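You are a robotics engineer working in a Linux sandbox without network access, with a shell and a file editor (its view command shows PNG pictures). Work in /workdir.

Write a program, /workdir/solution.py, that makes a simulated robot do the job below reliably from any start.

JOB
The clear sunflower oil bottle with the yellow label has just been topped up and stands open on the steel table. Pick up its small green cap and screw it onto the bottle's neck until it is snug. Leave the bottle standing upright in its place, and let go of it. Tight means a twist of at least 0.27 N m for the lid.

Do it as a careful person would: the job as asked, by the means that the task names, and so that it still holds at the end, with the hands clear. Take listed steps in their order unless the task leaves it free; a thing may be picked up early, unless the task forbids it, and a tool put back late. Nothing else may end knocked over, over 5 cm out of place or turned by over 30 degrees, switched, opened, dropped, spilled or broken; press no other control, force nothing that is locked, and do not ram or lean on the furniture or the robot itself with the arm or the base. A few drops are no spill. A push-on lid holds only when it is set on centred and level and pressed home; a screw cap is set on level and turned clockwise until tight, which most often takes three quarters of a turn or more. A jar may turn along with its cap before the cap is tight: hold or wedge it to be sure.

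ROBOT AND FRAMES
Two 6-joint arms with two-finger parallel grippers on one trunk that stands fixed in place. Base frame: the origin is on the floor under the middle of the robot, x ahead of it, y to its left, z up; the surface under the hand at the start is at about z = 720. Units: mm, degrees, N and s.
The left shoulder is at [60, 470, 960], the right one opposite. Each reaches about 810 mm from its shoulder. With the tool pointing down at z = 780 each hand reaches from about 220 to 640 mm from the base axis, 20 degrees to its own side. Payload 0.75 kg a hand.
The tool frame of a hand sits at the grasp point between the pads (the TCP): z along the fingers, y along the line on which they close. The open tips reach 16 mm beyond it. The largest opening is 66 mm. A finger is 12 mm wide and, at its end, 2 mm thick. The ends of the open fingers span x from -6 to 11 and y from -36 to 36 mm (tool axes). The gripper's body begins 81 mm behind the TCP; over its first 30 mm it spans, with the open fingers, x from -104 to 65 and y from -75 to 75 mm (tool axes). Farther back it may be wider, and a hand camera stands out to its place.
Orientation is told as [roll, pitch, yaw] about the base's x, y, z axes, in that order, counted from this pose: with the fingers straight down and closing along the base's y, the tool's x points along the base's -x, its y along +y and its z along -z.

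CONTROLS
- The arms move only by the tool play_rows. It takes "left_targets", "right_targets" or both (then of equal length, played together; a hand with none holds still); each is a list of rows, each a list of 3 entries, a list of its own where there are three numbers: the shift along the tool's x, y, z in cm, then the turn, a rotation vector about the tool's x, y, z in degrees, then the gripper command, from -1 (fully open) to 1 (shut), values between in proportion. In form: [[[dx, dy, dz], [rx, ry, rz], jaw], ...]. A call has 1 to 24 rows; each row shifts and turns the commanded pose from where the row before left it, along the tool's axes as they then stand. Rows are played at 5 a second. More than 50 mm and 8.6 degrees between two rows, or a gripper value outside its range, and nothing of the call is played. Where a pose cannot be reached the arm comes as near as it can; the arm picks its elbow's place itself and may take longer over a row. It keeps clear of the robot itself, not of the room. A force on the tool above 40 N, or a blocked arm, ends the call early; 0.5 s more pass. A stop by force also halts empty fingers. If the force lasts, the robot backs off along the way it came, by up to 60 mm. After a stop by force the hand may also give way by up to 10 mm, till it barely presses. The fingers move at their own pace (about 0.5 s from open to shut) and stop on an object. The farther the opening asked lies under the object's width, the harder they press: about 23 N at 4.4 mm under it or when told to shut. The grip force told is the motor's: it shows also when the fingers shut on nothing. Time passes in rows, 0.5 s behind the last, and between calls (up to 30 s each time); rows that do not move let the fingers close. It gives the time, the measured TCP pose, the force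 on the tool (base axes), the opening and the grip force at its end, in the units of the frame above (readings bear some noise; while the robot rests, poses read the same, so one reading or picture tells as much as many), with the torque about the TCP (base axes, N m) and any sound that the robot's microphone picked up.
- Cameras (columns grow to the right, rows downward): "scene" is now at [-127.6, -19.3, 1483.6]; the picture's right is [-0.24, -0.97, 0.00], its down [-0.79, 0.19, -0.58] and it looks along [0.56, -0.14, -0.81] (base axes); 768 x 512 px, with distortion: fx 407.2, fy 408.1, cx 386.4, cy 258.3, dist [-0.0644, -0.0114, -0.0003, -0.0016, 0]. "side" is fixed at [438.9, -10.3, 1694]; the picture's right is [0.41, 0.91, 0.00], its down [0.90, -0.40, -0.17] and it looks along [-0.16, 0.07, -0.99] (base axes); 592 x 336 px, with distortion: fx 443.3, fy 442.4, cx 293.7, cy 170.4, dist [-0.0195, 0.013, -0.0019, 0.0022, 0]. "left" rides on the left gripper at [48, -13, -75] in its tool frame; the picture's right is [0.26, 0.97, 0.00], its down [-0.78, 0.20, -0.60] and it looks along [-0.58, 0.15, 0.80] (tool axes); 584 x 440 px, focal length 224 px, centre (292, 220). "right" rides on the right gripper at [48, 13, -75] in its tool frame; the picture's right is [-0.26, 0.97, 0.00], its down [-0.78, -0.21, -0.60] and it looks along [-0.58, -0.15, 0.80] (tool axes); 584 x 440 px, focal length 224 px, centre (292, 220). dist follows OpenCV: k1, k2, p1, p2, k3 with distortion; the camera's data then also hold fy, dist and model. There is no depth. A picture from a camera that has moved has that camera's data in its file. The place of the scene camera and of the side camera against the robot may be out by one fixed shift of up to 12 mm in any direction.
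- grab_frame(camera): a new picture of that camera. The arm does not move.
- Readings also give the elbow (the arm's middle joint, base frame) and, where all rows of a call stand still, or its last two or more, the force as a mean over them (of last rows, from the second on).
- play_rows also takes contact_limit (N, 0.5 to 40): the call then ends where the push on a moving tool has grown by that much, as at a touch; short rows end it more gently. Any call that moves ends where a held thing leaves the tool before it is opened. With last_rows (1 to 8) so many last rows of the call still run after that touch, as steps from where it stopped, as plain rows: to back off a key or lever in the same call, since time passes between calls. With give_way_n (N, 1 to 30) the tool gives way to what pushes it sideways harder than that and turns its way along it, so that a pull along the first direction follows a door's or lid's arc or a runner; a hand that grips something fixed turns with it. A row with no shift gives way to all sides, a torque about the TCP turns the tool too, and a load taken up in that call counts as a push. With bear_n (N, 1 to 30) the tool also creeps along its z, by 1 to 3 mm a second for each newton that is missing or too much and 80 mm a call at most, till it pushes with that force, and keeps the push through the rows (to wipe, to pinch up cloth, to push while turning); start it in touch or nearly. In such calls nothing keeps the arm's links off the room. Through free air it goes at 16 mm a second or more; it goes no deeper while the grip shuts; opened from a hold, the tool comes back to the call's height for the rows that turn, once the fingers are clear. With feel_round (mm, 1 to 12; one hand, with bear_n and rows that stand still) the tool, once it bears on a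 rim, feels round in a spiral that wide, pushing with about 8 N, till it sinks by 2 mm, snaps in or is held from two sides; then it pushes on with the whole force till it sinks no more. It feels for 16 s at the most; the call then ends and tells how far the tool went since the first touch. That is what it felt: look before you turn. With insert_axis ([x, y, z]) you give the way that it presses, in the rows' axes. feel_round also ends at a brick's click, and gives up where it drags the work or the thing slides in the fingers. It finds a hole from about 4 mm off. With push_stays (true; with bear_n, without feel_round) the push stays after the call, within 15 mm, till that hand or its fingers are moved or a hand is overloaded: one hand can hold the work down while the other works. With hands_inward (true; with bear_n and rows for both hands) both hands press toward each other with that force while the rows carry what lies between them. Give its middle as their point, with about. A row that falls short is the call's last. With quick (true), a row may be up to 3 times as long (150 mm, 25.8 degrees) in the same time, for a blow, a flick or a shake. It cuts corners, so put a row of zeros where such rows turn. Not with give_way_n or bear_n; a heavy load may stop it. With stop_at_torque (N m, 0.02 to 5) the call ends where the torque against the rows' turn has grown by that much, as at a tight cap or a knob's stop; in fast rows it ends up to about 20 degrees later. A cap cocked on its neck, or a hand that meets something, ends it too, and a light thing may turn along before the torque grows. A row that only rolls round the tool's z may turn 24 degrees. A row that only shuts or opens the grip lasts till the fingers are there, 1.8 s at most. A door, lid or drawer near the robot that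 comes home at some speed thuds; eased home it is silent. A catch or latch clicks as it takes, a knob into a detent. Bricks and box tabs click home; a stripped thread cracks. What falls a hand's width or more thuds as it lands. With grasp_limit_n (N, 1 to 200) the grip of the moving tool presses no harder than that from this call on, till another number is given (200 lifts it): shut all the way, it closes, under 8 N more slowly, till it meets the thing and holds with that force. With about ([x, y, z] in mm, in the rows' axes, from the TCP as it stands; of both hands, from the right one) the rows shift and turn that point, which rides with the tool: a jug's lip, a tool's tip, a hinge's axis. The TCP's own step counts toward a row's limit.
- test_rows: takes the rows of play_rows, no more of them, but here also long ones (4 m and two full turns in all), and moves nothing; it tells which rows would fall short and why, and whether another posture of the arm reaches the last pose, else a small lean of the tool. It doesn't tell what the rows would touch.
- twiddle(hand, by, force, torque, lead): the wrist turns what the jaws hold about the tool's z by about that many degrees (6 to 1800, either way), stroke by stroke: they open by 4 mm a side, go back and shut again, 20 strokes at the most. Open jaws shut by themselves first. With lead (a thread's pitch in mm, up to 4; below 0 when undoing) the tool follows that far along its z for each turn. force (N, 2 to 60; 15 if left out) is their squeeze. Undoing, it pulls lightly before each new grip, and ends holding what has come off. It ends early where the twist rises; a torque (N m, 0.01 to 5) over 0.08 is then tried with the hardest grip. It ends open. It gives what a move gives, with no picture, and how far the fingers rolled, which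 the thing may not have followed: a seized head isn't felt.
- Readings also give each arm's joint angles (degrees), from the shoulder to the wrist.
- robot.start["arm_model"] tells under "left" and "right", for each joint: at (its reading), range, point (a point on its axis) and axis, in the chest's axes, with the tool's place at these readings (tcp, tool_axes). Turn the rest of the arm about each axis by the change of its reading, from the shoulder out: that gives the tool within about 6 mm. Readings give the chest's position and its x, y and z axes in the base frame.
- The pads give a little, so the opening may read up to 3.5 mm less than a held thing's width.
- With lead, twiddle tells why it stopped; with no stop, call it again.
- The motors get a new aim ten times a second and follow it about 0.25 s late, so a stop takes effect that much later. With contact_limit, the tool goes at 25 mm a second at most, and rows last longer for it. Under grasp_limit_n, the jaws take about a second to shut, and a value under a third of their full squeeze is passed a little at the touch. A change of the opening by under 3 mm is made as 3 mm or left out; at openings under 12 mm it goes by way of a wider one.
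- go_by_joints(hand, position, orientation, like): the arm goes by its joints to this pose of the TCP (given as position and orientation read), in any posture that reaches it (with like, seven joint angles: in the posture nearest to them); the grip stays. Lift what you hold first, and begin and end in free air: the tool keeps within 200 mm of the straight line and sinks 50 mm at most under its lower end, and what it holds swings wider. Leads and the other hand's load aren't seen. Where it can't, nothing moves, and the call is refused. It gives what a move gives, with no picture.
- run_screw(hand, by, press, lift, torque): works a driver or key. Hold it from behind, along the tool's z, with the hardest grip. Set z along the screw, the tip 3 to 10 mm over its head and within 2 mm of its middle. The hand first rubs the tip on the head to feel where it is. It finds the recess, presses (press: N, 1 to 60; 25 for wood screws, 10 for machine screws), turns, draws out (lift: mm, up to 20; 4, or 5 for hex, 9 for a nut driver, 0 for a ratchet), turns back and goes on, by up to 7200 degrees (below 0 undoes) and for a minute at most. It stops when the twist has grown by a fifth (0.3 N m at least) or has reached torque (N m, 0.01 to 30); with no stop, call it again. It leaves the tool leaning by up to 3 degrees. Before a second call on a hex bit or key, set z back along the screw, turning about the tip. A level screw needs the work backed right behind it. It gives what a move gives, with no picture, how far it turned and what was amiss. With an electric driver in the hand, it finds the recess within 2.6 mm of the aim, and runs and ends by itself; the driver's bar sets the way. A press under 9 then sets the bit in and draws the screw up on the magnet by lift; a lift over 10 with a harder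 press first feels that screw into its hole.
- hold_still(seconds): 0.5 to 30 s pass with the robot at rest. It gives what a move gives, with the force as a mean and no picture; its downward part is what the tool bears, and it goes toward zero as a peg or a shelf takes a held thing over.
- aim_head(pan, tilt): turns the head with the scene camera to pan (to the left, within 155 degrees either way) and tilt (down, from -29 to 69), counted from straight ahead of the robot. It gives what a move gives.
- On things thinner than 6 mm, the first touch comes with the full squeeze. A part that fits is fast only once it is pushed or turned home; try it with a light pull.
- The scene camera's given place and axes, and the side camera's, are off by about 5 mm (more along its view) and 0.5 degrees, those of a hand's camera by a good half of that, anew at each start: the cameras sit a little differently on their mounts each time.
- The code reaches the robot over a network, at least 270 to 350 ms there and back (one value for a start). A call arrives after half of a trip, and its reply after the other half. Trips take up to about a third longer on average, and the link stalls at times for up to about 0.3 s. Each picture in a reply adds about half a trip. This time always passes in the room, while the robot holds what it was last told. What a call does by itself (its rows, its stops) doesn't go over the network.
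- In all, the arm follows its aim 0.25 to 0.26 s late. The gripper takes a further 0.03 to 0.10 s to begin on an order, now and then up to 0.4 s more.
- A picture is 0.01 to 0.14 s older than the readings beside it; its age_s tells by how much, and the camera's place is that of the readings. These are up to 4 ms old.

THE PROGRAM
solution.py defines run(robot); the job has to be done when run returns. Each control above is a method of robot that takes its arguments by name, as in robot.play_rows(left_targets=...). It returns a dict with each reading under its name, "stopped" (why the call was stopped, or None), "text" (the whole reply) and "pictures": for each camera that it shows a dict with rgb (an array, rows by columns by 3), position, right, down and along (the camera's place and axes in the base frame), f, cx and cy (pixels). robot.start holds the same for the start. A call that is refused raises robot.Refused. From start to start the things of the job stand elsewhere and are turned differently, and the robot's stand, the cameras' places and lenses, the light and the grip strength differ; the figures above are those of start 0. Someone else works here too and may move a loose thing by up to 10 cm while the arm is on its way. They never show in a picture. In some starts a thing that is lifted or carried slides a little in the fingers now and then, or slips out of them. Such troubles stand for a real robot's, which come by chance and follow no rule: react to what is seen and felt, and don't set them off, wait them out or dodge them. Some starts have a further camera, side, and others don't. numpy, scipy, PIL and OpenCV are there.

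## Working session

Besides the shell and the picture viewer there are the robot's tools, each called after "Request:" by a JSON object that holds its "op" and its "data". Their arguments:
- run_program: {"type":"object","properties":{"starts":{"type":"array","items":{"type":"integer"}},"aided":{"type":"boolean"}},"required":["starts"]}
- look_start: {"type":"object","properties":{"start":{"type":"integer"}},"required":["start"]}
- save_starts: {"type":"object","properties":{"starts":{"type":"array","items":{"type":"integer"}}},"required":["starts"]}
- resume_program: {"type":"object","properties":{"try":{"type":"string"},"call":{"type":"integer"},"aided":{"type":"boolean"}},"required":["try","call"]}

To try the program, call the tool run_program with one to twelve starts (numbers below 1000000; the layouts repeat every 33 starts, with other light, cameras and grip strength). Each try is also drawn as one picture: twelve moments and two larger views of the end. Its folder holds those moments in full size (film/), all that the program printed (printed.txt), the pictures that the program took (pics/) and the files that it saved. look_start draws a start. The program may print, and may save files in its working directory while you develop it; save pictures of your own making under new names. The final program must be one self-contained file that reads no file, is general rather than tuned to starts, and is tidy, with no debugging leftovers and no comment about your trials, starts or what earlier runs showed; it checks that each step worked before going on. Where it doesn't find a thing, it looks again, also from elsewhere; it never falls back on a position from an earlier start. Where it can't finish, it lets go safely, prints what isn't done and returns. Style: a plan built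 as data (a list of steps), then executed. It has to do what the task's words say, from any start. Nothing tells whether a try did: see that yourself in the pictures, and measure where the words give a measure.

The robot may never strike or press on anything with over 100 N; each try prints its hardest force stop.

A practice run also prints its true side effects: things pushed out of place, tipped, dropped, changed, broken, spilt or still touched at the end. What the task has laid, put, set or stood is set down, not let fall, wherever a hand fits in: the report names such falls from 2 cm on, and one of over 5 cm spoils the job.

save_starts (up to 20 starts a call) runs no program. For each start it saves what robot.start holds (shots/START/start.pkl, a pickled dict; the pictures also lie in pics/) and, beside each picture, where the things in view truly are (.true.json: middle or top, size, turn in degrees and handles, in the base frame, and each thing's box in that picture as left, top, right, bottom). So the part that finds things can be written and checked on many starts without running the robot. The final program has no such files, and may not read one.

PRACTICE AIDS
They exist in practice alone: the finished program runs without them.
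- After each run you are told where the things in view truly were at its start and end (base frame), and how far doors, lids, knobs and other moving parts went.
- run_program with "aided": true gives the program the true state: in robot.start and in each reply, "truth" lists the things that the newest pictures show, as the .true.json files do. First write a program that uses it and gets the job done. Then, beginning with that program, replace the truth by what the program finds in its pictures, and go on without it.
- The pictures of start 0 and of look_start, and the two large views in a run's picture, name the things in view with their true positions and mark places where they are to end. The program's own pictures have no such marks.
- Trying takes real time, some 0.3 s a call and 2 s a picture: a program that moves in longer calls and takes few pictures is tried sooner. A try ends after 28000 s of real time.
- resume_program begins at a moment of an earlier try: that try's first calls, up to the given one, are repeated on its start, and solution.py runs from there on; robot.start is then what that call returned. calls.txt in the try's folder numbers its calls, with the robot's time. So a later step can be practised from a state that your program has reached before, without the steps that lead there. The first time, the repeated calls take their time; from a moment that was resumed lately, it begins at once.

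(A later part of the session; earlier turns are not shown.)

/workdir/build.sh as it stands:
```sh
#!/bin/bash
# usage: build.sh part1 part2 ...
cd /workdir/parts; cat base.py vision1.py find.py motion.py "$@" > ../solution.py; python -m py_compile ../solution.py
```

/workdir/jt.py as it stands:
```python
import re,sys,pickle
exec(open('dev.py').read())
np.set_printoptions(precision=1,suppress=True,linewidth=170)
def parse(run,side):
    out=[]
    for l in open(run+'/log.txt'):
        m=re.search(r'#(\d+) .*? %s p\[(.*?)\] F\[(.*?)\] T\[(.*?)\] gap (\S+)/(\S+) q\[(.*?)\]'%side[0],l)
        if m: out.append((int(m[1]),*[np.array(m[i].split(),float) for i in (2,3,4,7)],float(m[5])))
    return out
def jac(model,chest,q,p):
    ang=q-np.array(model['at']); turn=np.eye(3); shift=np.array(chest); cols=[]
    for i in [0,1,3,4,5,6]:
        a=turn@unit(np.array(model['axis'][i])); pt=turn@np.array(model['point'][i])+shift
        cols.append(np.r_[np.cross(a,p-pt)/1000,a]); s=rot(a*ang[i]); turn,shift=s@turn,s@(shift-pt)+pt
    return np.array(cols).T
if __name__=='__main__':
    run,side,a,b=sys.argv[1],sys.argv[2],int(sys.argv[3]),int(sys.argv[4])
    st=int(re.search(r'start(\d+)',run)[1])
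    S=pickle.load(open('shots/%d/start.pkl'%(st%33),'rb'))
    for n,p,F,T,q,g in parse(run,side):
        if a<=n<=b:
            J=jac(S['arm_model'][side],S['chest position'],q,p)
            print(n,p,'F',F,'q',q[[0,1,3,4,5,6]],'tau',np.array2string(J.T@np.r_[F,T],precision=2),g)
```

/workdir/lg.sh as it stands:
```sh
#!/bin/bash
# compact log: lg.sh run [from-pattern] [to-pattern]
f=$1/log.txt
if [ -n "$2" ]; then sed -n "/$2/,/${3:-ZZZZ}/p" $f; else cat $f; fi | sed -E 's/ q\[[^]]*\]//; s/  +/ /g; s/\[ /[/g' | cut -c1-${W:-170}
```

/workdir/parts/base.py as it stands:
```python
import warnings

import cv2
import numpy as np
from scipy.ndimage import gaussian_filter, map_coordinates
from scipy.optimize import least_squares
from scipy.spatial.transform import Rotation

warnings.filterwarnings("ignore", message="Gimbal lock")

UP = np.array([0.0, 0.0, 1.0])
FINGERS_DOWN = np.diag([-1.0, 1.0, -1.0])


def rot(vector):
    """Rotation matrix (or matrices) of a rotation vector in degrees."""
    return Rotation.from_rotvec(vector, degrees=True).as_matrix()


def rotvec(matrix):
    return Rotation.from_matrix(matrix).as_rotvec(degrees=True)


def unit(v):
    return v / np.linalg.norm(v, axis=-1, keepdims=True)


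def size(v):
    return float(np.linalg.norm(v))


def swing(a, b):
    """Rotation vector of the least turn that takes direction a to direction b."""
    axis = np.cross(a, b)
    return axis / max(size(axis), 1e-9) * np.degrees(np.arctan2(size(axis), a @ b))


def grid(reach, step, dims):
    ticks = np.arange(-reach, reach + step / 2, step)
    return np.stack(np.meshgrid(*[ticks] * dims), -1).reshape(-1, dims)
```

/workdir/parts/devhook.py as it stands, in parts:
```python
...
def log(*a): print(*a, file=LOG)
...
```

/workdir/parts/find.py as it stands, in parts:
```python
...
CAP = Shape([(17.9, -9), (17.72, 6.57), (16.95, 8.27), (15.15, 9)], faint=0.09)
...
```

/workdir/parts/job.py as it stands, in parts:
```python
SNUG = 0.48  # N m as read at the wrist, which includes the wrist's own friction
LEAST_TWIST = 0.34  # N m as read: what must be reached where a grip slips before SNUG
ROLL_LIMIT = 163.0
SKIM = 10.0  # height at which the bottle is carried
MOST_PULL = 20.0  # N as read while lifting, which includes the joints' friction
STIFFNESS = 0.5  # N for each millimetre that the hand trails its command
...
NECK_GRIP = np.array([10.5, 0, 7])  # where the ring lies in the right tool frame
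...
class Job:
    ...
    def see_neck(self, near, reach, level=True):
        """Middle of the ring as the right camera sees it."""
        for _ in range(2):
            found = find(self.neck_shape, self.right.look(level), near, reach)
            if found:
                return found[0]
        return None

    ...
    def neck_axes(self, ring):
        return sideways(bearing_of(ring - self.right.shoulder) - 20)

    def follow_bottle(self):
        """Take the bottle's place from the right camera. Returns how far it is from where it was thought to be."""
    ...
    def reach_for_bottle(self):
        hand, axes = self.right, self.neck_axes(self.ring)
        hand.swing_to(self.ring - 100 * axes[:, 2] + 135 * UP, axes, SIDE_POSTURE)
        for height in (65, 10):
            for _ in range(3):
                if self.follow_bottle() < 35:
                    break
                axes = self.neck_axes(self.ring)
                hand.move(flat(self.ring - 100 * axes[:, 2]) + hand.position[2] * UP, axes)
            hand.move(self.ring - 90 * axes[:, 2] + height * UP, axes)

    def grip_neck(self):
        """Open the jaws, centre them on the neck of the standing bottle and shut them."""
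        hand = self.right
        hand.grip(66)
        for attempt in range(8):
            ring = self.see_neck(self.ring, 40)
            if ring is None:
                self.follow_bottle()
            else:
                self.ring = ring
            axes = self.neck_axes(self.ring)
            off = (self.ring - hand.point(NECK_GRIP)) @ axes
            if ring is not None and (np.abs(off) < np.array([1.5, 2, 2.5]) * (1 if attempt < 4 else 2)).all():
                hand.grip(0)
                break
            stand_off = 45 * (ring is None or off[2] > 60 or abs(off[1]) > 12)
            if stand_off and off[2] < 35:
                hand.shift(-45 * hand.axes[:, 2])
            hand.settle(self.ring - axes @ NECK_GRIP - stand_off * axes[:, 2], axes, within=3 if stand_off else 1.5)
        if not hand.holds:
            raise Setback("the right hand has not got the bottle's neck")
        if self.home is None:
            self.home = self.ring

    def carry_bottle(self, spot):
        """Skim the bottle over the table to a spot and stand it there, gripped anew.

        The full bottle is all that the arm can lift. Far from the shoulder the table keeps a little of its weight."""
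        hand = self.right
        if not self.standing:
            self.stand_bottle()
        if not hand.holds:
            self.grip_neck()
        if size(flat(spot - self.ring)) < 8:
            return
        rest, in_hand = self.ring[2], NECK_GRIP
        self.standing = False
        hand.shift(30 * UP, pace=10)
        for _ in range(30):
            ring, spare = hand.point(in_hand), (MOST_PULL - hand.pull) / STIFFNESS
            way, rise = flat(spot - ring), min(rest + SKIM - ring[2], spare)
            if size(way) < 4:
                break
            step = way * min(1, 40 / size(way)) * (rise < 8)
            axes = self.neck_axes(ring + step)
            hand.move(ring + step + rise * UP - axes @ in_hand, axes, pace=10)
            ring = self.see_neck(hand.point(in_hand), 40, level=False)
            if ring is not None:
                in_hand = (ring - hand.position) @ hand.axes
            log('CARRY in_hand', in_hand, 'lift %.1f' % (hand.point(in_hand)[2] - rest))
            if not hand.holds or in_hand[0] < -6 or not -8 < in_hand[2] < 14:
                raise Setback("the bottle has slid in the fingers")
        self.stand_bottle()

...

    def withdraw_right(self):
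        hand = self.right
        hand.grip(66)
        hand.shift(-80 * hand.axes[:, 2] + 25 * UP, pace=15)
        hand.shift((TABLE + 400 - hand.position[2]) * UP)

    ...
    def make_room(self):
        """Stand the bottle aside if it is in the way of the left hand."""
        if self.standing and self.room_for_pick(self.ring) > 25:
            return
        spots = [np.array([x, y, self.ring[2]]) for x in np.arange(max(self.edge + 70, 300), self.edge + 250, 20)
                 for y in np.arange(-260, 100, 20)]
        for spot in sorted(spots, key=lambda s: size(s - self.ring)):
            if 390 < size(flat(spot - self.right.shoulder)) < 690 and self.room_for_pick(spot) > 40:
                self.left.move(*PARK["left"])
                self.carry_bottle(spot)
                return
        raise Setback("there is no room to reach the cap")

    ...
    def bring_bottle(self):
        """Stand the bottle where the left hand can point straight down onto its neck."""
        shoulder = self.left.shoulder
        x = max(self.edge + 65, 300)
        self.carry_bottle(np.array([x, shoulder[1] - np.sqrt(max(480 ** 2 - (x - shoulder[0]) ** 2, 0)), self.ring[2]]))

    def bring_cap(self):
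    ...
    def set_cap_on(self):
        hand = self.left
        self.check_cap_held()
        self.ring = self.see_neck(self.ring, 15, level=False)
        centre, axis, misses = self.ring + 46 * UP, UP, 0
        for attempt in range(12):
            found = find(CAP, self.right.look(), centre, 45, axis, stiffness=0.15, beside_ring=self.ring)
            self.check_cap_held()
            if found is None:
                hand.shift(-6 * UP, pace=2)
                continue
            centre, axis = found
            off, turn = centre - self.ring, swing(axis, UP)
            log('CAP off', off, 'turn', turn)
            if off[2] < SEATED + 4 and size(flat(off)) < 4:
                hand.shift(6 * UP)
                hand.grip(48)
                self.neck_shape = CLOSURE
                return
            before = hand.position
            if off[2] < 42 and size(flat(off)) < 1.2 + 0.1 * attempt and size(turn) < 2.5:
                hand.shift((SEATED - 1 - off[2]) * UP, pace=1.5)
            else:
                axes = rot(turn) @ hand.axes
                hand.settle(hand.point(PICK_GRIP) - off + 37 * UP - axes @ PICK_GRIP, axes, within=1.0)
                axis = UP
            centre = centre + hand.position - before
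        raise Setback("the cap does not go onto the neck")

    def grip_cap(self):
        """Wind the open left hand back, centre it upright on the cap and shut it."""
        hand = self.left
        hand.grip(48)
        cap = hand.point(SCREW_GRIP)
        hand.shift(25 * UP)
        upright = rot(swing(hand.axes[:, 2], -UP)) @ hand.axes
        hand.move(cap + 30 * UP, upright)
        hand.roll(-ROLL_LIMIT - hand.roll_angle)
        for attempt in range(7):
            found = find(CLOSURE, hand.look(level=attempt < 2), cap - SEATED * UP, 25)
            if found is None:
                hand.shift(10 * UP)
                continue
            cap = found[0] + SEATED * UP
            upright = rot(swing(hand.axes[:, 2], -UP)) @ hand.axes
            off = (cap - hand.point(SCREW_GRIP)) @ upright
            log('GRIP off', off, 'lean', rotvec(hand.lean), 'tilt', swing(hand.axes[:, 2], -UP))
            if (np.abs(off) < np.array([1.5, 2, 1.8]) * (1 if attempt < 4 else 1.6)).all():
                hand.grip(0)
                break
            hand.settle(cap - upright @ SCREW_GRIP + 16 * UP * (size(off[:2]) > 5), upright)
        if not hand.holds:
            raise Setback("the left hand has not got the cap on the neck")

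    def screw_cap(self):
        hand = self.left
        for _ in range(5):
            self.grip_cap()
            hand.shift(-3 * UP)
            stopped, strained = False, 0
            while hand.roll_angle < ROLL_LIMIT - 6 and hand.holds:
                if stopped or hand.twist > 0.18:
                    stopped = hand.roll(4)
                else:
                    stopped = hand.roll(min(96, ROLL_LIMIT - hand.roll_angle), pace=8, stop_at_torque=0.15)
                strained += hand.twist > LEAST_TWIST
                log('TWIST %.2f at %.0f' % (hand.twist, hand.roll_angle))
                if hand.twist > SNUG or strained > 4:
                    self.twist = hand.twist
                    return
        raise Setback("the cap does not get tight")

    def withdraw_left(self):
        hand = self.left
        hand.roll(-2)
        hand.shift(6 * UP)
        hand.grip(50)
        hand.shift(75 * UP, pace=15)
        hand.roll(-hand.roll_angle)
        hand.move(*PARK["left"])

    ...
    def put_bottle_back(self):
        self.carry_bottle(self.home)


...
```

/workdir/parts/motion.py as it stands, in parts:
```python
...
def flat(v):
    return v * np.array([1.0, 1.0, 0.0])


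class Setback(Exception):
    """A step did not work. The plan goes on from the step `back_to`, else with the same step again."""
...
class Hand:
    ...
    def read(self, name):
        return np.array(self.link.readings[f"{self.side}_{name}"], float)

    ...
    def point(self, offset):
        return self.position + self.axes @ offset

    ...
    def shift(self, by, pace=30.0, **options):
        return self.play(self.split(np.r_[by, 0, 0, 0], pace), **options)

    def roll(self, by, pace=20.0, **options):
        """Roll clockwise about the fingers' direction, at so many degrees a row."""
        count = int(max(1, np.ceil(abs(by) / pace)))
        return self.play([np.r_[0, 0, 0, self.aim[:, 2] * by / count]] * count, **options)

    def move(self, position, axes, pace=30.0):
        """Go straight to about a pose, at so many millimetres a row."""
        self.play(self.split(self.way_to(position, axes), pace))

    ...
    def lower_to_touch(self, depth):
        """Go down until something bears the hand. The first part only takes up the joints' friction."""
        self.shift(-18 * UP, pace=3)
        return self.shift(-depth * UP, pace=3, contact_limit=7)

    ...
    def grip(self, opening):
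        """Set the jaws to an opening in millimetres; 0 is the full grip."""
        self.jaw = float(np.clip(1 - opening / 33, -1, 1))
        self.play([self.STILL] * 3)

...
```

View /workdir/runs/017_start5/film.png

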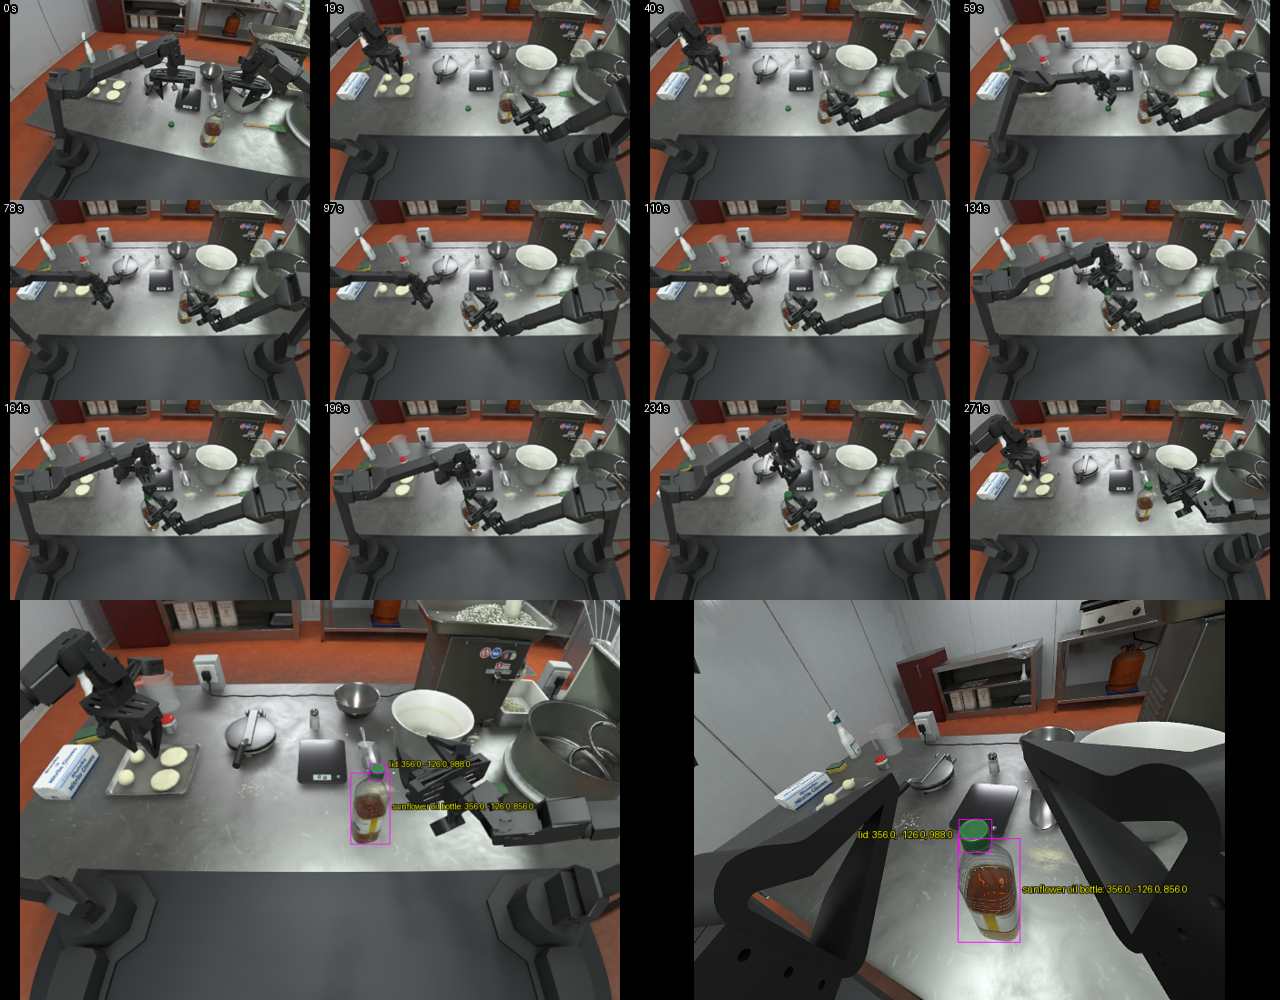

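```bash
cd /workdir && python jt.py runs/017_start5 left 62 116 | cut -c1-170; for s in 0 14; do grep -E "^(==|CAP|GRIP|TWIST|SEAT|SETB|CARRY)" runs/017_start$s/log.txt | tr '\n' ';' | sed -E 's/  +/ /g; s/\[ /[/g; s/;==/\n==/g'; echo; done
```

```text
62 [ 348.9  298.9 1063.6] F [ 1.3 -0.9 -8.4] q [ 32.5  -3.8  93.8  -3.2  91.2 -15.7] tau [ 0.04  2.65  1.84 -0.   -0.68  0.02] 34.8
63 [ 300.8   67.3 1081.1] F [-11.5  19.4 -12.5] q [ 59.5  26.   49.1  -0.9 106.6 -74.8] tau [-0.09  2.77  5.95 -0.03  4.07  0.06] 34.8
64 [ 297.7   60.2 1030.4] F [-8.2 17.  -7.2] q [ 61.   25.8  59.4  -2.7  97.5 -74.3] tau [-0.67  1.78  5.05 -0.26  3.38  0.01] 34.8
67 [ 304.5   59.1 1023.5] F [ 1.4 -0.8  6. ] q [ 60.7  26.2  60.   -3.5  95.9 -75. ] tau [-0.42 -2.37 -1.6  -0.35  0.17  0.02] 34.8
68 [ 305.5   59.5 1019. ] F [-1.9  5.   1.8] q [ 60.7  26.8  59.8  -3.8  96.2 -74.4] tau [-0.42 -1.2   0.41 -0.11  1.05 -0.03] 34.8
69 [ 305.9   60.4 1021.6] F [ 2.4 -2.5  6.6] q [ 60.7  26.3  60.3  -4.1  95.8 -74.8] tau [-0.34 -2.51 -2.1  -0.31 -0.19 -0.06] 34.8
70 [ 305.4   59.9 1017.9] F [-7.5 15.7 -5.7] q [ 60.5  27.   59.8  -3.5  96.4 -74.6] tau [-0.74  1.34  4.43 -0.16  3.02 -0.02] 34.6
71 [ 306.4   60.9 1021.9] F [ 2.1 -1.5  6.5] q [ 60.6  26.2  60.4  -4.   95.7 -74.6] tau [-0.52 -2.53 -1.89 -0.41  0.01  0.  ] 34.6
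73 [ 304.3   60.4 1019.6] F [-5.3 12.1 -2.7] q [ 61.4  26.6  60.2  -5.4  96.2 -74.1] tau [-0.77  0.71  3.38 -0.32  2.8  -0.03] 34.6
74 [ 305.2   56.6 1022.9] F [ 1.  -2.1  7. ] q [ 61.6  26.5  59.7  -5.4  95.7 -73.9] tau [ 0.06 -2.81 -2.06 -0.24 -0.01  0.01] 34.6
75 [ 306.8   60.2 1020.5] F [-0.5  1.3  3.6] q [ 61.4  26.4  60.4  -6.   95.5 -74.1] tau [-0.12 -1.52 -0.51 -0.2   0.59 -0.03] 34.6
76 [ 304.4   58.7 1022.7] F [ 0.7 -0.7  6.6] q [ 61.5  26.6  59.6  -5.3  96.4 -73.9] tau [-0.16 -2.71 -1.7  -0.29  0.25  0.01] 34.6
77 [ 304.8   59.1 1019.6] F [-1.8  6.7  0.6] q [ 61.6  26.4  60.5  -5.7  95.5 -73.6] tau [-0.84 -0.86  0.89 -0.29  1.18 -0.04] 34.6
79 [ 304.8   58.9 1000. ] F [ 6.  -8.5 14.6] q [ 61.6  26.5  64.2  -5.8  91.9 -73.2] tau [-0.45 -6.09 -5.85 -0.21 -1.44  0.01] 34.6
81 [ 304.6   58.9 1000. ] F [-5.6 10.5 -4.6] q [ 61.6  26.5  64.1  -5.8  92.  -73.2] tau [-0.24  1.22  3.24  0.18  1.83  0.01] 34.6
82 [ 304.1   59.4 1000.5] F [-9.8 19.5 -7. ] q [ 61.6  26.5  64.   -5.7  92.4 -73.2] tau [-0.72  2.09  6.06 -0.09  3.92  0.01] 47.7
83 [ 304.1   59.2 1000.6] F [-8.3 16.6 -5.7] q [ 61.6  26.6  63.9  -5.7  92.4 -73.2] tau [-0.63  1.6   5.01 -0.11  3.27  0.03] 47.7
84 [ 303.8   59.1 1023.2] F [-10.3  18.4  -6.7] q [ 61.7  26.8  59.2  -5.7  96.9 -73.6] tau [-0.23  1.5   5.31  0.09  3.77  0.02] 47.7
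85 [ 304.5   57.4 1022.2] F [ 2.6 -4.8  7.4] q [ 60.6  26.8  59.2  -2.9  96.3 -74.5] tau [ 0.04 -2.8  -2.72 -0.22 -0.62  0.04] 47.7
86 [ 304.5   57.9 1018.9] F [ 5.1 -8.9  5.7] q [ 60.4  26.8  59.8  -2.7  95.9 162.1] tau [ 0.06 -1.73 -3.12 -0.16 -1.6   0.01] 47.7
88 [ 306.9   60.  1008.1] F [ 1.8 -1.1  6.3] q [ 60.5  25.2  64.6  -3.9  91.1 163. ] tau [-0.46 -2.49 -1.8  -0.33  0.09 -0.04] 47.7
89 [ 310.9   62.9 1013.5] F [ 5.7 -0.4 22. ] q [ 60.2  24.9  64.   -4.6  91.8 162.3] tau [-2.12 -9.77 -6.59 -0.92 -0.03 -0.15] 46.9
90 [299.5  55.4 988. ] F [-2.6  7.1  1.4] q [ 61.3  27.1  65.3  -3.2  90.7 163. ] tau [-0.64 -0.87  1.18 -0.35  1.51  0.03] 47.9
91 [305.2  57.7 997.7] F [ 4.7 -6.3  6.4] q [ 60.8  26.4  64.6  -3.6  91.2 162.7] tau [-0.4  -2.36 -3.05 -0.41 -1.1  -0.01] 47.7
92 [ 304.8   58.9 1006.9] F [2.8 0.2 6.6] q [ 60.9  25.6  64.1  -4.   91.7 162.6] tau [-1.2  -2.69 -1.77 -0.7   0.2  -0.03] 47.7
94 [303.4  59.5 998.1] F [-11.3  18.4  -7.3] q [ 60.9  26.3  64.7  -3.8  91.7 162.5] tau [0.16 2.27 6.14 0.17 3.85 0.03] 47.7
95 [ 306.1   57.4 1003.3] F [-2.4  6.2 -0.3] q [ 60.9  26.2  63.9  -4.2  91.5 162.9] tau [-0.51 -0.28  1.26 -0.28  1.17 -0.02] 47.7
96 [ 303.7   58.2 1003.6] F [-2.4  1.3  3.1] q [ 61.   26.   64.1  -3.9  91.8 162.4] tau [ 0.64 -1.55 -0.41  0.15  0.52  0.03] 47.7
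97 [305.5  58.8 998.7] F [-8.8 15.4 -4.9] q [ 61.   26.6  64.2  -4.4  91.8 163. ] tau [-0.09  1.34  4.7   0.05  3.16 -0.04] 47.7
98 [ 306.2   58.5 1000. ] F [-1.4  3.5  1.5] q [ 60.7  26.5  64.1  -3.9  91.6 162.3] tau [-0.3  -0.69  0.5  -0.24  0.94  0.  ] 47.7
100 [ 305.7   58.8 1003.1] F [ 3.  -4.   5.6] q [ 60.9  26.2  63.9  -4.3  91.9 162.5] tau [-0.29 -2.05 -2.22 -0.33 -0.53  0.01] 47.7
101 [ 305.8   59.2 1002.7] F [-5.7 13.  -2.7] q [ 60.9  26.1  64.1  -4.2  91.8 162.5] tau [-0.85  0.66  3.6  -0.32  2.78  0.  ] 47.7
102 [ 303.3   57.3 1002.9] F [ 1.4 -4.   6.3] q [ 61.   26.1  64.1  -3.7  91.7 162.5] tau [ 0.41 -2.46 -2.31 -0.04 -0.41 -0.03] 47.7
103 [ 306.3   59.2 1003.3] F [ 1.7 -1.6  6.7] q [ 60.9  26.1  64.1  -4.4  91.7 162.4] tau [-0.29 -2.72 -2.02 -0.32 -0.01 -0.04] 47.7
104 [ 305.8   58.2 1001.7] F [ 2.  -2.1  6.7] q [ 60.9  26.3  63.9  -4.1  91.7 162.3] tau [-0.34 -2.69 -2.12 -0.38 -0.11  0.  ] 47.7
106 [ 305.3   58.3 1001.2] F [ 3.  -4.3  9.2] q [ 60.9  26.4  64.   -4.   91.7 162.3] tau [-0.17 -4.05 -3.59 -0.36 -0.83 -0.02] 35.2
107 [ 305.3   58.3 1001.1] F [  7.1 -13.   18.6] q [ 60.9  26.3  64.2  -4.   91.5 162.3] tau [ 0.24 -7.74 -7.87 -0.24 -2.26 -0.01] 35.2
108 [ 304.4   58.3 1000.1] F [-7.6 13.2  5. ] q [60.9 26.4 64.2 -3.9 91.8 66.9] tau [-0.14 -2.84  1.78 -0.1   3.24  0.03] 35.2
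109 [306.1  58.9 999.1] F [ 5.8 -7.7 15.2] q [ 60.9  26.6  64.   -4.2  91.9 -28.9] tau [-0.59 -6.48 -5.94 -0.73 -1.35  0.07] 35.2
110 [306.7  58.1 998.5] F [ 2.8 -3.8  2.8] q [ 60.9  26.7  64.   -4.3  91.6 -97.9] tau [ 0.24 -1.34 -1.95 -0.06 -1.13 -0.45] 35.2
111 [306.9  57.9 998.5] F [-2.6  2.9 -2.1] q [ 60.9  26.7  64.   -4.4  91.6 -98.1] tau [-0.04  0.67  1.2   0.2   0.59  0.41] 35.2
112 [307.2  57.6 998.5] F [  4.8 -12.1   6.7] q [  60.9   26.7   64.    -4.4   91.4 -101.8] tau [ 0.51 -2.64 -4.49  0.31 -2.4   0.49] 35.2
113 [307.2  57.6 998.6] F [-0.6  0.8 -1.7] q [  60.9   26.7   64.    -4.4   91.4 -101.8] tau [-0.    0.4   0.32 -0.1  -0.19  0.08] 35.2
114 [305.4  58.4 999. ] F [-10.6  18.  -16.9] q [  60.9   26.7   63.9   -4.2   92.  -101.5] tau [-0.17  6.57  8.43  0.11  3.32  0.17] 35.2
115 [305.5  58.6 999.5] F [-0.8  0.8 -2.8] q [  60.9   26.7   63.8   -4.3   92.1 -101.9] tau [0.11 1.12 0.86 0.13 0.02 0.03] 50.2
116 [ 305.8   57.4 1083.6] F [-13.3  21.6 -12.6] q [  60.9   29.7   42.5   -4.4  109.5 -103.3] tau [ 0.2   2.57  5.9   0.36  4.65 -0.  ] 50.2
== clear_the_view
== find_bottle
== reach_for_bottle
== grip_neck
== find_cap
== make_room;CARRY in_hand [11.2 0.2 6.8] lift 5.7;CARRY in_hand [9.5 -0.2 7.4] lift 0.5;CARRY in_hand [9.7 0.1 7.7] lift 10.2;CARRY in_hand [10. 1.1 7.2] lift 14.3
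== pick_cap
== bring_bottle;CARRY in_hand [11.2 -0.2 6.2] lift 4.5;CARRY in_hand [11.3 -0.1 6.6] lift 12.0;CARRY in_hand [10.9 -0.1 6.7] lift 11.5;CARRY in_hand [11. -1.4 6.6] lift 12.7;CARRY in_hand [11.2 -0.2 7.3] lift 18.6;CARRY in_hand [10.7 -1. 7.8] lift 14.1;CARRY in_hand [11.8 -0.5 7.2] lift 9.9
== bring_cap
== set_cap_on;CAP off [1.1 -6.4 48. ] turn [-3. 2.4 0. ];CAP off [0.6 0. 37.6] turn [5.2 -3.4 0. ];CAP off [0. 0.7 36.1] turn [-0.5 -0. 0. ];CAP off [0.2 -0.1 16.1] turn [0.5 -0.1 0. ]
== screw_cap;GRIP off [-2.4 -2.1 8.7] lean [-0.5 1.4 0. ] tilt [-0.5 -1.5 0. ];GRIP off [0.1 -0.5 -0.8] lean [-0.9 1.3 -0. ] tilt [0.3 0. -0. ];TWIST 0.05 at -67;TWIST 0.04 at 29;TWIST -0.37 at 112;TWIST 0.38 at 112;TWIST 0.30 at 117;TWIST 0.27 at 121;TWIST 0.29 at 125;TWIST 0.50 at 128
== withdraw_left
== check_seat;SEAT (array([0.5, 1.9, 13.4]), array([0.3, 0. , -0. ]))
== put_bottle_back;CARRY in_hand [9.6 -0. 9.5] lift 19.4;CARRY in_hand [9.2 0.2 9.6] lift 11.0;CARRY in_hand [9.7 -0.2 9.5] lift 10.2;CARRY in_hand [9.4 -0.3 9.7] lift 9.2
== withdraw_right;
== clear_the_view
== find_bottle
== reach_for_bottle
== grip_neck
== find_cap
== make_room;CARRY in_hand [11.8 0.9 4.1] lift 1.2;CARRY in_hand [11.9 1. 3. ] lift 6.5;CARRY in_hand [11. 0.9 3.2] lift 1.4;CARRY in_hand [9.7 0.6 5.4] lift 12.8
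== pick_cap
== bring_bottle;CARRY in_hand [10.5 -0.1 6.8] lift 5.8;CARRY in_hand [11.1 0.5 5.9] lift 11.9;CARRY in_hand [11. 0.4 6.7] lift 22.8;CARRY in_hand [8.9 0.5 7.1] lift 13.4;CARRY in_hand [9.7 0.5 6.5] lift 10.7
== bring_cap
== set_cap_on;CAP off [0.1 -16.8 47.3] turn [-7.7 8.3 0. ];CAP off [2.5 1. 36. ] turn [9.7 -9.7 0. ];CAP off [-1.7 -0.1 35.3] turn [0.4 -0.6 0. ];CAP off [-0.4 0.6 37.6] turn [0.1 -0. 0. ];CAP off [0.2 -0.1 16.1] turn [0.3 -0.1 0. ]
== screw_cap;GRIP off [-1.9 -3.2 12.3] lean [-4.2 -1. 0. ] tilt [0.6 -0.8 0. ];GRIP off [-0.3 0.3 1.2] lean [-4.2 -0.5 0. ] tilt [-0. -0.2 0. ];TWIST 0.06 at -68;TWIST 0.07 at 29;TWIST -0.48 at 96;TWIST 0.32 at 97;TWIST 0.53 at 101
== withdraw_left
== check_seat;SEAT (array([-1.9, 0.9, 13.5]), array([-0.1, -0.2, 0. ]))
== put_bottle_back;CARRY in_hand [9.1 -0.3 6.8] lift 3.3;CARRY in_hand [9.2 0. 6.7] lift 6.3;CARRY in_hand [9.2 -0. 6.6] lift 15.1;CARRY in_hand [9.1 0.1 6.5] lift 26.8;CARRY in_hand [9.2 -0.1 7.2] lift 14.8;CARRY in_hand [8.9 -0. 7.1] lift 9.7;CARRY in_hand [8.6 0.3 7.8] lift 9.1
== withdraw_right;
```

```bash
cd /workdir; for s in 0 14; do W=200 ./lg.sh runs/017_start$s "== set_cap_on" "== put_bottle" | grep -v TEXT | grep -E "pkl|TWIST|CAP|stop_at|left=1 |left=3 " | cut -c1-140; done; grep -h "TEXT" runs/017_start*/log.txt | sort | uniq -c | sort -rn | cut -c1-400 | head
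```

```text
 #82 s28_right_set_cap_on.pkl [('lid', [299.0, 57.0, 1022.0], 178.0, 2), ('sun', [297.0, 63.0, 857.0], 19.0, 0)]
 #83 s29_right_set_cap_on.pkl [('lid', [299.0, 57.0, 1022.0], 178.0, 2), ('sun', [297.0, 63.0, 857.0], 19.0, 0)]
CAP off [1.1 -6.4 48. ] turn [-3. 2.4 0. ]
 #85 s30_right_set_cap_on.pkl [('lid', [298.0, 63.0, 1012.0], 178.0, 5), ('sun', [297.0, 63.0, 857.0], 19.0, 0)]
CAP off [0.6 0. 37.6] turn [5.2 -3.4 0. ]
 #90 s31_right_set_cap_on.pkl [('lid', [297.0, 63.0, 1011.0], 178.0, 1), ('sun', [297.0, 63.0, 857.0], 19.0, 0)]
CAP off [0. 0.7 36.1] turn [-0.5 -0. 0. ]
 #92 s32_right_set_cap_on.pkl [('lid', [297.0, 63.0, 991.0], 178.0, 0), ('sun', [297.0, 63.0, 857.0], 19.0, 0)]
CAP off [0.2 -0.1 16.1] turn [0.5 -0.1 0. ]
 #93 t163.2 pr left=1 l p[297.4 61.2 999.8] F[-9.2 17.1 -8.2] T[-0.67 -0.5 -0.01] gap 35.2/23.0 
 #94 t165.8 pr left=3 l p[297.2 61.4 1000.1] F[-5.6 9.9 -5.3] T[-0.32 -0.22 -0.03] gap 48.0/0.1 
 #95 t167.3 pr left=3 l p[297.3 61.3 1000.3] F[-4. 7.9 -4.3] T[-0.35 -0.21 -0.01] gap 48.0/0.1 
 #96 t168.4 pr left=1 l p[295.9 62.9 1020.6] F[-8.4 15.8 -7.5] T[-0.31 -0.24 -0.02] gap 48.0/0.1 
 #97 t169.5 pr left=1 l p[297.4 58.7 1012.5] F[8.7 -16.6 5.3] T[0.39 0.13 0.04] gap 48.0/0.1 
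 #99 s33_left_screw_cap.pkl [('lid', [297.0, 63.0, 991.0], 178.0, 0), ('sun', [297.0, 63.0, 857.0], 19.0, 0)]
 #105 s34_left_screw_cap.pkl [('lid', [297.0, 63.0, 991.0], -172.0, 0), ('sun', [297.0, 63.0, 857.0], 19.0, 0)]
 #106 t191.6 pr left=3 l p[298.4 61.6 1001.7] F[2.6 -2.6 8.3] T[0.16 0. -0.04] gap 35.2/23.0 
 #107 t192.7 pr left=1 l p[298.5 61.5 1001.7] F[8.5 -12.8 17.6] T[0.5 0.37 -0.02] gap 35.2/22.6 
 #108 t196.8 pr left=12 stop_at_torque=0.15 l p[298.4 61.9 1000.9] F[1.3 -0.3 8.8] T[0.01 0.14 0.05] gap 35.2/23.0 
TWIST 0.05 at -67
 #109 t200.0 pr left=12 stop_at_torque=0.15 l p[299.2 63.1 999.6] F[2.6 -1.1 9.6] T[0.18 0.49 0.05] gap 35.2/23.2 
TWIST 0.04 at 29
 #110 t203.3 pr left=12 stop_at_torque=0.15 l p[299.6 63.2 998.9] F[-4.1 9.2 -6.1] T[-0.46 -0.19 -0.38] gap 34.9/22.4 stopped in row 12 (lef
TWIST -0.37 at 112
 #111 t204.3 pr left=1 l p[299.5 63.2 998.9] F[-4.2 7.3 -6.5] T[-0.22 -0.16 0.37] gap 34.9/22.6 
TWIST 0.38 at 112
 #112 t205.4 pr left=1 l p[299.9 63.4 998.8] F[-3.1 6.1 -5.4] T[-0.36 -0.05 0.29] gap 34.9/22.4 
TWIST 0.30 at 117
 #113 t206.5 pr left=1 l p[300.4 63.9 998.7] F[-2.6 5.5 -3.5] T[-0.43 -0.01 0.26] gap 34.9/22.1 
TWIST 0.27 at 121
 #114 t207.6 pr left=1 l p[301.2 64.1 998.5] F[-4.1 9.5 -5.6] T[-0.59 -0.1 0.28] gap 34.9/22.1 
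TWIST 0.29 at 125
 #115 t208.7 pr left=1 l p[301.2 64.1 998.5] F[-4.7 7.8 -5.4] T[-0.25 -0.12 0.49] gap 34.9/22.0 
TWIST 0.50 at 128
 #116 t209.7 pr left=1 l p[301.3 64. 998.5] F[5.2 -7.4 6. ] T[0.33 0.21 0.12] gap 34.9/22.1 
 #117 t211.0 pr left=1 l p[300.4 64.6 998.5] F[-6. 11.6 -12.8] T[-0.5 -0.36 0.08] gap 34.9/22.4 
 #118 t213.5 pr left=3 l p[300.2 64.7 998.7] F[-5.2 8.2 -4.5] T[-0.34 -0.21 -0.05] gap 49.9/0.1 
 #122 s35_right_check_seat.pkl [('lid', [297.0, 65.0, 988.0], -104.0, 0), ('sun', [297.0, 65.0, 857.0], 2.0, 0)]
 #86 s28_right_set_cap_on.pkl [('lid', [346.0, 89.0, 1020.0], 171.0, 3), ('sun', [345.0, 105.0, 856.0], -60.0, 0)]
 #87 s29_right_set_cap_on.pkl [('lid', [346.0, 89.0, 1020.0], 171.0, 3), ('sun', [345.0, 105.0, 856.0], -60.0, 0)]
CAP off [0.1 -16.8 47.3] turn [-7.7 8.3 0. ]
 #90 s30_right_set_cap_on.pkl [('lid', [347.0, 106.0, 1010.0], 171.0, 14), ('sun', [345.0, 106.0, 856.0], -60.0, 0)]
CAP off [2.5 1. 36. ] turn [9.7 -9.7 0. ]
 #94 s31_right_set_cap_on.pkl [('lid', [343.0, 105.0, 1010.0], 171.0, 1), ('sun', [345.0, 106.0, 856.0], -60.0, 0)]
CAP off [-1.7 -0.1 35.3] turn [0.4 -0.6 0. ]
 #96 s32_right_set_cap_on.pkl [('lid', [344.0, 105.0, 1012.0], 171.0, 0), ('sun', [345.0, 106.0, 856.0], -60.0, 0)]
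CAP off [-0.4 0.6 37.6] turn [0.1 -0. 0. ]
 #98 s33_right_set_cap_on.pkl [('lid', [345.0, 105.0, 991.0], 171.0, 0), ('sun', [344.0, 105.0, 857.0], -60.0, 0)]
CAP off [0.2 -0.1 16.1] turn [0.3 -0.1 0. ]
 #99 t179.2 pr left=1 l p[349.2 114.1 1002.9] F[-6.4 9.3 -4.2] T[-0.28 -0.45 0. ] gap 35.1/20.4 
 #100 t180.9 pr left=3 l p[348.1 113.8 1002.8] F[-7.5 10.2 -2.5] T[-0.23 -0.07 -0.06] gap 48.1/0.1 
 #101 t182.3 pr left=3 l p[348.1 113.7 1002.8] F[-6.6 9.4 -2.9] T[-0.24 -0.09 -0.03] gap 48.1/0.0 
 #102 t183.4 pr left=1 l p[348.3 113.2 1026.2] F[-13.8 17.3 -8.2] T[-0.32 -0.16 -0.03] gap 48.1/0.0 
 #103 t184.4 pr left=1 l p[350.6 113.5 1019.5] F[8.5 -10. 7.8] T[0.18 0.32 -0.01] gap 48.1/0.1 
 #105 s34_left_screw_cap.pkl [('lid', [344.0, 106.0, 991.0], 172.0, 0), ('sun', [344.0, 106.0, 857.0], -60.0, 0)]
 #108 s35_left_screw_cap.pkl [('lid', [344.0, 106.0, 991.0], 172.0, 0), ('sun', [344.0, 106.0, 856.0], -60.0, 0)]
 #109 t197.3 pr left=3 l p[350.8 114.8 1005.1] F[3. -3.1 7.9] T[0.19 0.03 -0.02] gap 35.6/20.9 
 #110 t198.3 pr left=1 l p[350.9 114.8 1005. ] F[9.8 -11.4 19.4] T[0.42 0.26 0.01] gap 35.6/21.3 
 #111 t202.1 pr left=12 stop_at_torque=0.15 l p[350.4 115.3 1004. ] F[9.5 -10.5 18.2] T[0.55 0.32 0.08] gap 35.6/21.7 
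TWIST 0.06 at -68
 #112 t205.4 pr left=12 stop_at_torque=0.15 l p[350.8 115.6 1003.2] F[-5. 5.5 3.1] T[0.09 -0.35 0.04] gap 35.6/21.3 
TWIST 0.07 at 29
 #113 t208.3 pr left=12 stop_at_torque=0.15 l p[351.1 115.3 1002.1] F[-2.3 5.1 -2.6] T[-0.47 -0.25 -0.49] gap 35.6/21.0 stopped in row 10 (l
TWIST -0.48 at 96
 #114 t209.4 pr left=1 l p[351.1 115.3 1002.1] F[-5.3 7. -6.5] T[-0.41 -0.27 0.31] gap 35.6/20.9 
TWIST 0.32 at 97
 #115 t210.4 pr left=1 l p[351.2 115.4 1002. ] F[2.2 -3.7 -0.1] T[-0.06 0.01 0.53] gap 35.6/21.2 
TWIST 0.53 at 101
 #116 t211.5 pr left=1 l p[351.4 115.4 1002. ] F[5.7 -7.3 4.4] T[-0.11 0.15 0.02] gap 35.6/20.6 
 #117 t212.5 pr left=1 l p[350.2 116. 1002.5] F[-14.9 17.6 -16.6] T[-0.52 -0.39 0.08] gap 35.6/21.3 
 #118 t214.2 pr left=3 l p[350.1 116. 1003.7] F[-7.8 8.7 -8.4] T[-0.21 -0.28 0.01] gap 49.7/0.0 
 #122 s36_right_check_seat.pkl [('lid', [343.0, 107.0, 988.0], -91.0, 0), ('sun', [342.0, 107.0, 857.0], -62.0, 0)]
      2       TEXT stopped in row 8 (right hand): the force on the tool changed by as much as was asked; the commanded pose now lies on the row's line, as far along as the tool got
      2       TEXT stopped in row 6 (right hand): the force on the tool changed by as much as was asked; the commanded pose now lies on the row's line, as far along as the tool got
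      2       TEXT stopped in row 11 (right hand): the force on the tool changed by as much as was asked; the commanded pose now lies on the row's line, as far along as the tool got
      2       TEXT stopped in row 10 (left hand): the torque grew by the amount asked; the commanded pose is now the measured one
      1       TEXT stopped in row 9 (right hand): the force on the tool changed by as much as was asked; the commanded pose now lies on the row's line, as far along as the tool got
      1       TEXT stopped in row 7 (right hand): the force on the tool changed by as much as was asked; the commanded pose now lies on the row's line, as far along as the tool got
      1       TEXT stopped in row 12 (left hand): the torque grew by the amount asked; the commanded pose is now the measured one
```

```bash
cd /workdir && grep -h "right=3 r" runs/017_start14/log.txt | cut -c1-120 | grep -v "gap 6" | head -3; python - <<'EOF'
s=open('parts/job.py').read()
def swap(a,b,new):
    global s
    i=s.index(a); j=s.index(b,i); s=s[:i]+new+s[j:]
swap('    def carry_bottle(self, spot):','    def withdraw_right(self):','''    def hold_bottle(self):
        if not self.standing:
            self.stand_bottle()
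        if not self.right.holds:
            self.grip_neck()

    def move_bottle(self, spot, within):
        """Stand the bottle at a spot and leave the open jaws around its neck."""
        for _ in range(3):
            if self.standing and size(flat(spot - self.ring)) < within:
                return
            self.hold_bottle()
            self.skim_bottle(spot)
            self.stand_bottle()
            within *= 1.5
        if size(flat(spot - self.ring)) > within:
            raise Setback("the bottle does not get to its spot")

    def skim_bottle(self, spot):
        """Carry the bottle just over the table.

        The full bottle is all that the arm can lift: far from the shoulder the table keeps a little of its weight."""
        hand, rest, in_hand = self.right, self.ring[2], NECK_GRIP
        self.standing = False
        hand.shift(30 * UP, pace=10)
        sag = self.neck_axes(self.ring).T @ hand.axes
        for _ in range(30):
            ring, spare = hand.point(in_hand), (MOST_PULL - hand.pull) / STIFFNESS
            way, rise = flat(spot - ring), min(rest + SKIM - ring[2], spare)
            if size(way) < 4:
                return
            step = way * min(1, 40 / size(way)) * (rise < 8)
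            axes = self.neck_axes(ring + step) @ sag
            hand.move(ring + step + rise * UP - axes @ in_hand, axes, pace=10)
            ring = self.see_neck(hand.point(in_hand), 40, level=False)
            if ring is not None:
                in_hand = (ring - hand.position) @ hand.axes
            log('CARRY in_hand', in_hand, 'lift %.1f' % (hand.point(in_hand)[2] - rest))
            if not hand.holds or in_hand[0] < -6 or not -8 < in_hand[2] < 14:
                raise Setback("the bottle has slid in the fingers")

    def stand_bottle(self):
        """Lower the bottle onto the table, open the jaws and see where it stands."""
        hand = self.right
        if hand.holds:
            hand.lower_to_touch(50)
        hand.grip(66)
        self.standing = True
        self.ring = flat(hand.point(NECK_GRIP)) + self.ring[2] * UP
        self.locate_neck()

    def locate_neck(self):
        """Update the ring's place. Returns whether the ring itself was seen, and not only the oil."""
        ring = self.see_neck(self.ring, 40)
        if ring is None:
            self.follow_bottle()
        else:
            self.ring = ring
        return ring is not None

''')
swap('''            ring = self.see_neck(self.ring, 40)
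            if ring is None:
                self.follow_bottle()
            else:
                self.ring = ring
            axes''','''            axes = self.neck_axes(self.ring)
            off''','''            seen = self.locate_neck()
''')
s=s.replace("if ring is not None and (np.abs(off) <","if seen and (np.abs(off) <").replace("45 * (ring is None or off[2]","45 * (not seen or off[2]")
s=s.replace("self.carry_bottle(spot)\n","self.move_bottle(spot, within=15)\n")
s=s.replace('''        self.carry_bottle(np.array([x, shoulder[1] - np.sqrt(max(480 ** 2 - (x - shoulder[0]) ** 2, 0)), self.ring[2]]))
''','''        y = shoulder[1] - np.sqrt(max(480 ** 2 - (x - shoulder[0]) ** 2, 0))
        self.move_bottle(np.array([x, y, self.ring[2]]), within=20)
        self.hold_bottle()
''')
s=s.replace("self.carry_bottle(self.home)","self.move_bottle(self.home, within=8)")
s=s.replace('''            off, turn = centre - self.ring, swing(axis, UP)
''','''            off = centre - self.ring
            turn = swing(axis, UP) * (off[2] < 42 and size(flat(off)) < 8)
''')
s=s.replace("hand.grip(48)","hand.grip(66)").replace("hand.grip(50)","hand.grip(66)")
s=s.replace('''            if (np.abs(off) < np.array([1.5, 2, 1.8]) * (1 if attempt < 4 else 1.6)).all():''','''            if (np.abs(off) < np.array([2, 2.5, 2.5]) * (1 if attempt < 4 else 1.4)).all():''')
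s=s.replace("16 * UP * (size(off[:2]) > 5), upright)","16 * UP * (size(off[:2]) > 9), upright, within=1.8)")
swap('    def screw_cap(self):','    def withdraw_left(self):','''    def screw_cap(self):
        hand = self.left
        for _ in range(5):
            self.grip_cap()
            hand.shift(-3 * UP)
            while hand.roll_angle < ROLL_LIMIT - 20 and hand.holds:
                stopped = hand.roll(min(160, ROLL_LIMIT - 14 - hand.roll_angle), pace=7, stop_at_torque=0.15)
                log('TWIST %.2f at %.0f' % (hand.twist, hand.roll_angle))
                if (stopped or hand.twist > 0.18) and self.tighten():
                    return
        raise Setback("the cap does not get tight")

    def tighten(self):
        """Turn on in small steps, each read at rest. Returns whether the cap bore the twist that makes it tight."""
        hand, self.twist = self.left, 0.0
        for _ in range(7):
            hand.roll(2)
            self.twist = max(self.twist, hand.twist)
            log('twist %.2f at %.0f' % (hand.twist, hand.roll_angle))
            if self.twist > SNUG:
                break
        return self.twist > LEAST_TWIST

''')
s=s.replace("LEAST_TWIST = 0.34","LEAST_TWIST = 0.38")
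open('parts/job.py','w').write(s)
EOF
./build.sh devhook.py job.py
cat > sm.sh <<'EOF'
#!/bin/bash
# summary of runs: sm.sh runs/018_*
for r in "$@"; do echo "### $r"; grep -E "^(==|CAP|GRIP|TWIST|twist|SEAT|SETB|CARRY|NOTE)" $r/log.txt | grep -vE "${X:-^CARRY}" | tr '\n' ';' | sed -E 's/  +/ /g; s/\[ /[/g; s/== [a-z_]+;(==)/\1/g; s/== [a-z_]+;(==)/\1/g; s/== [a-z_]+;(==)/\1/g; s/;==/\n==/g; s/ lean \[[^]]*\]//g; s/;twist//g; s/array//g; s/ -?0\. \]/]/g'; echo; done
EOF
chmod +x sm.sh
```

```text
 #16 t26.9 pr right=3 r p[533.9  10.8 959.2] F[-2.8 -3.6  6.2] T[-0.13  0.31  0.14] gap 33.5/21.3 q[ 53.6  43.    0.   8
 #22 t33.9 pr right=3 r p[533.3  10.6 959.8] F[ 4.5  6.7 -9.8] T[ 0.19 -0.39 -0.19] gap 33.3/21.0 q[ 53.6  42.2   0.   8
 #41 t64.8 pr right=3 r p[463.   -3.8 960.2] F[-1.3 -1.7  4.2] T[-0.11  0.03  0.  ] gap 32.8/21.3 q[ 58.2  34.1   0.   9
```

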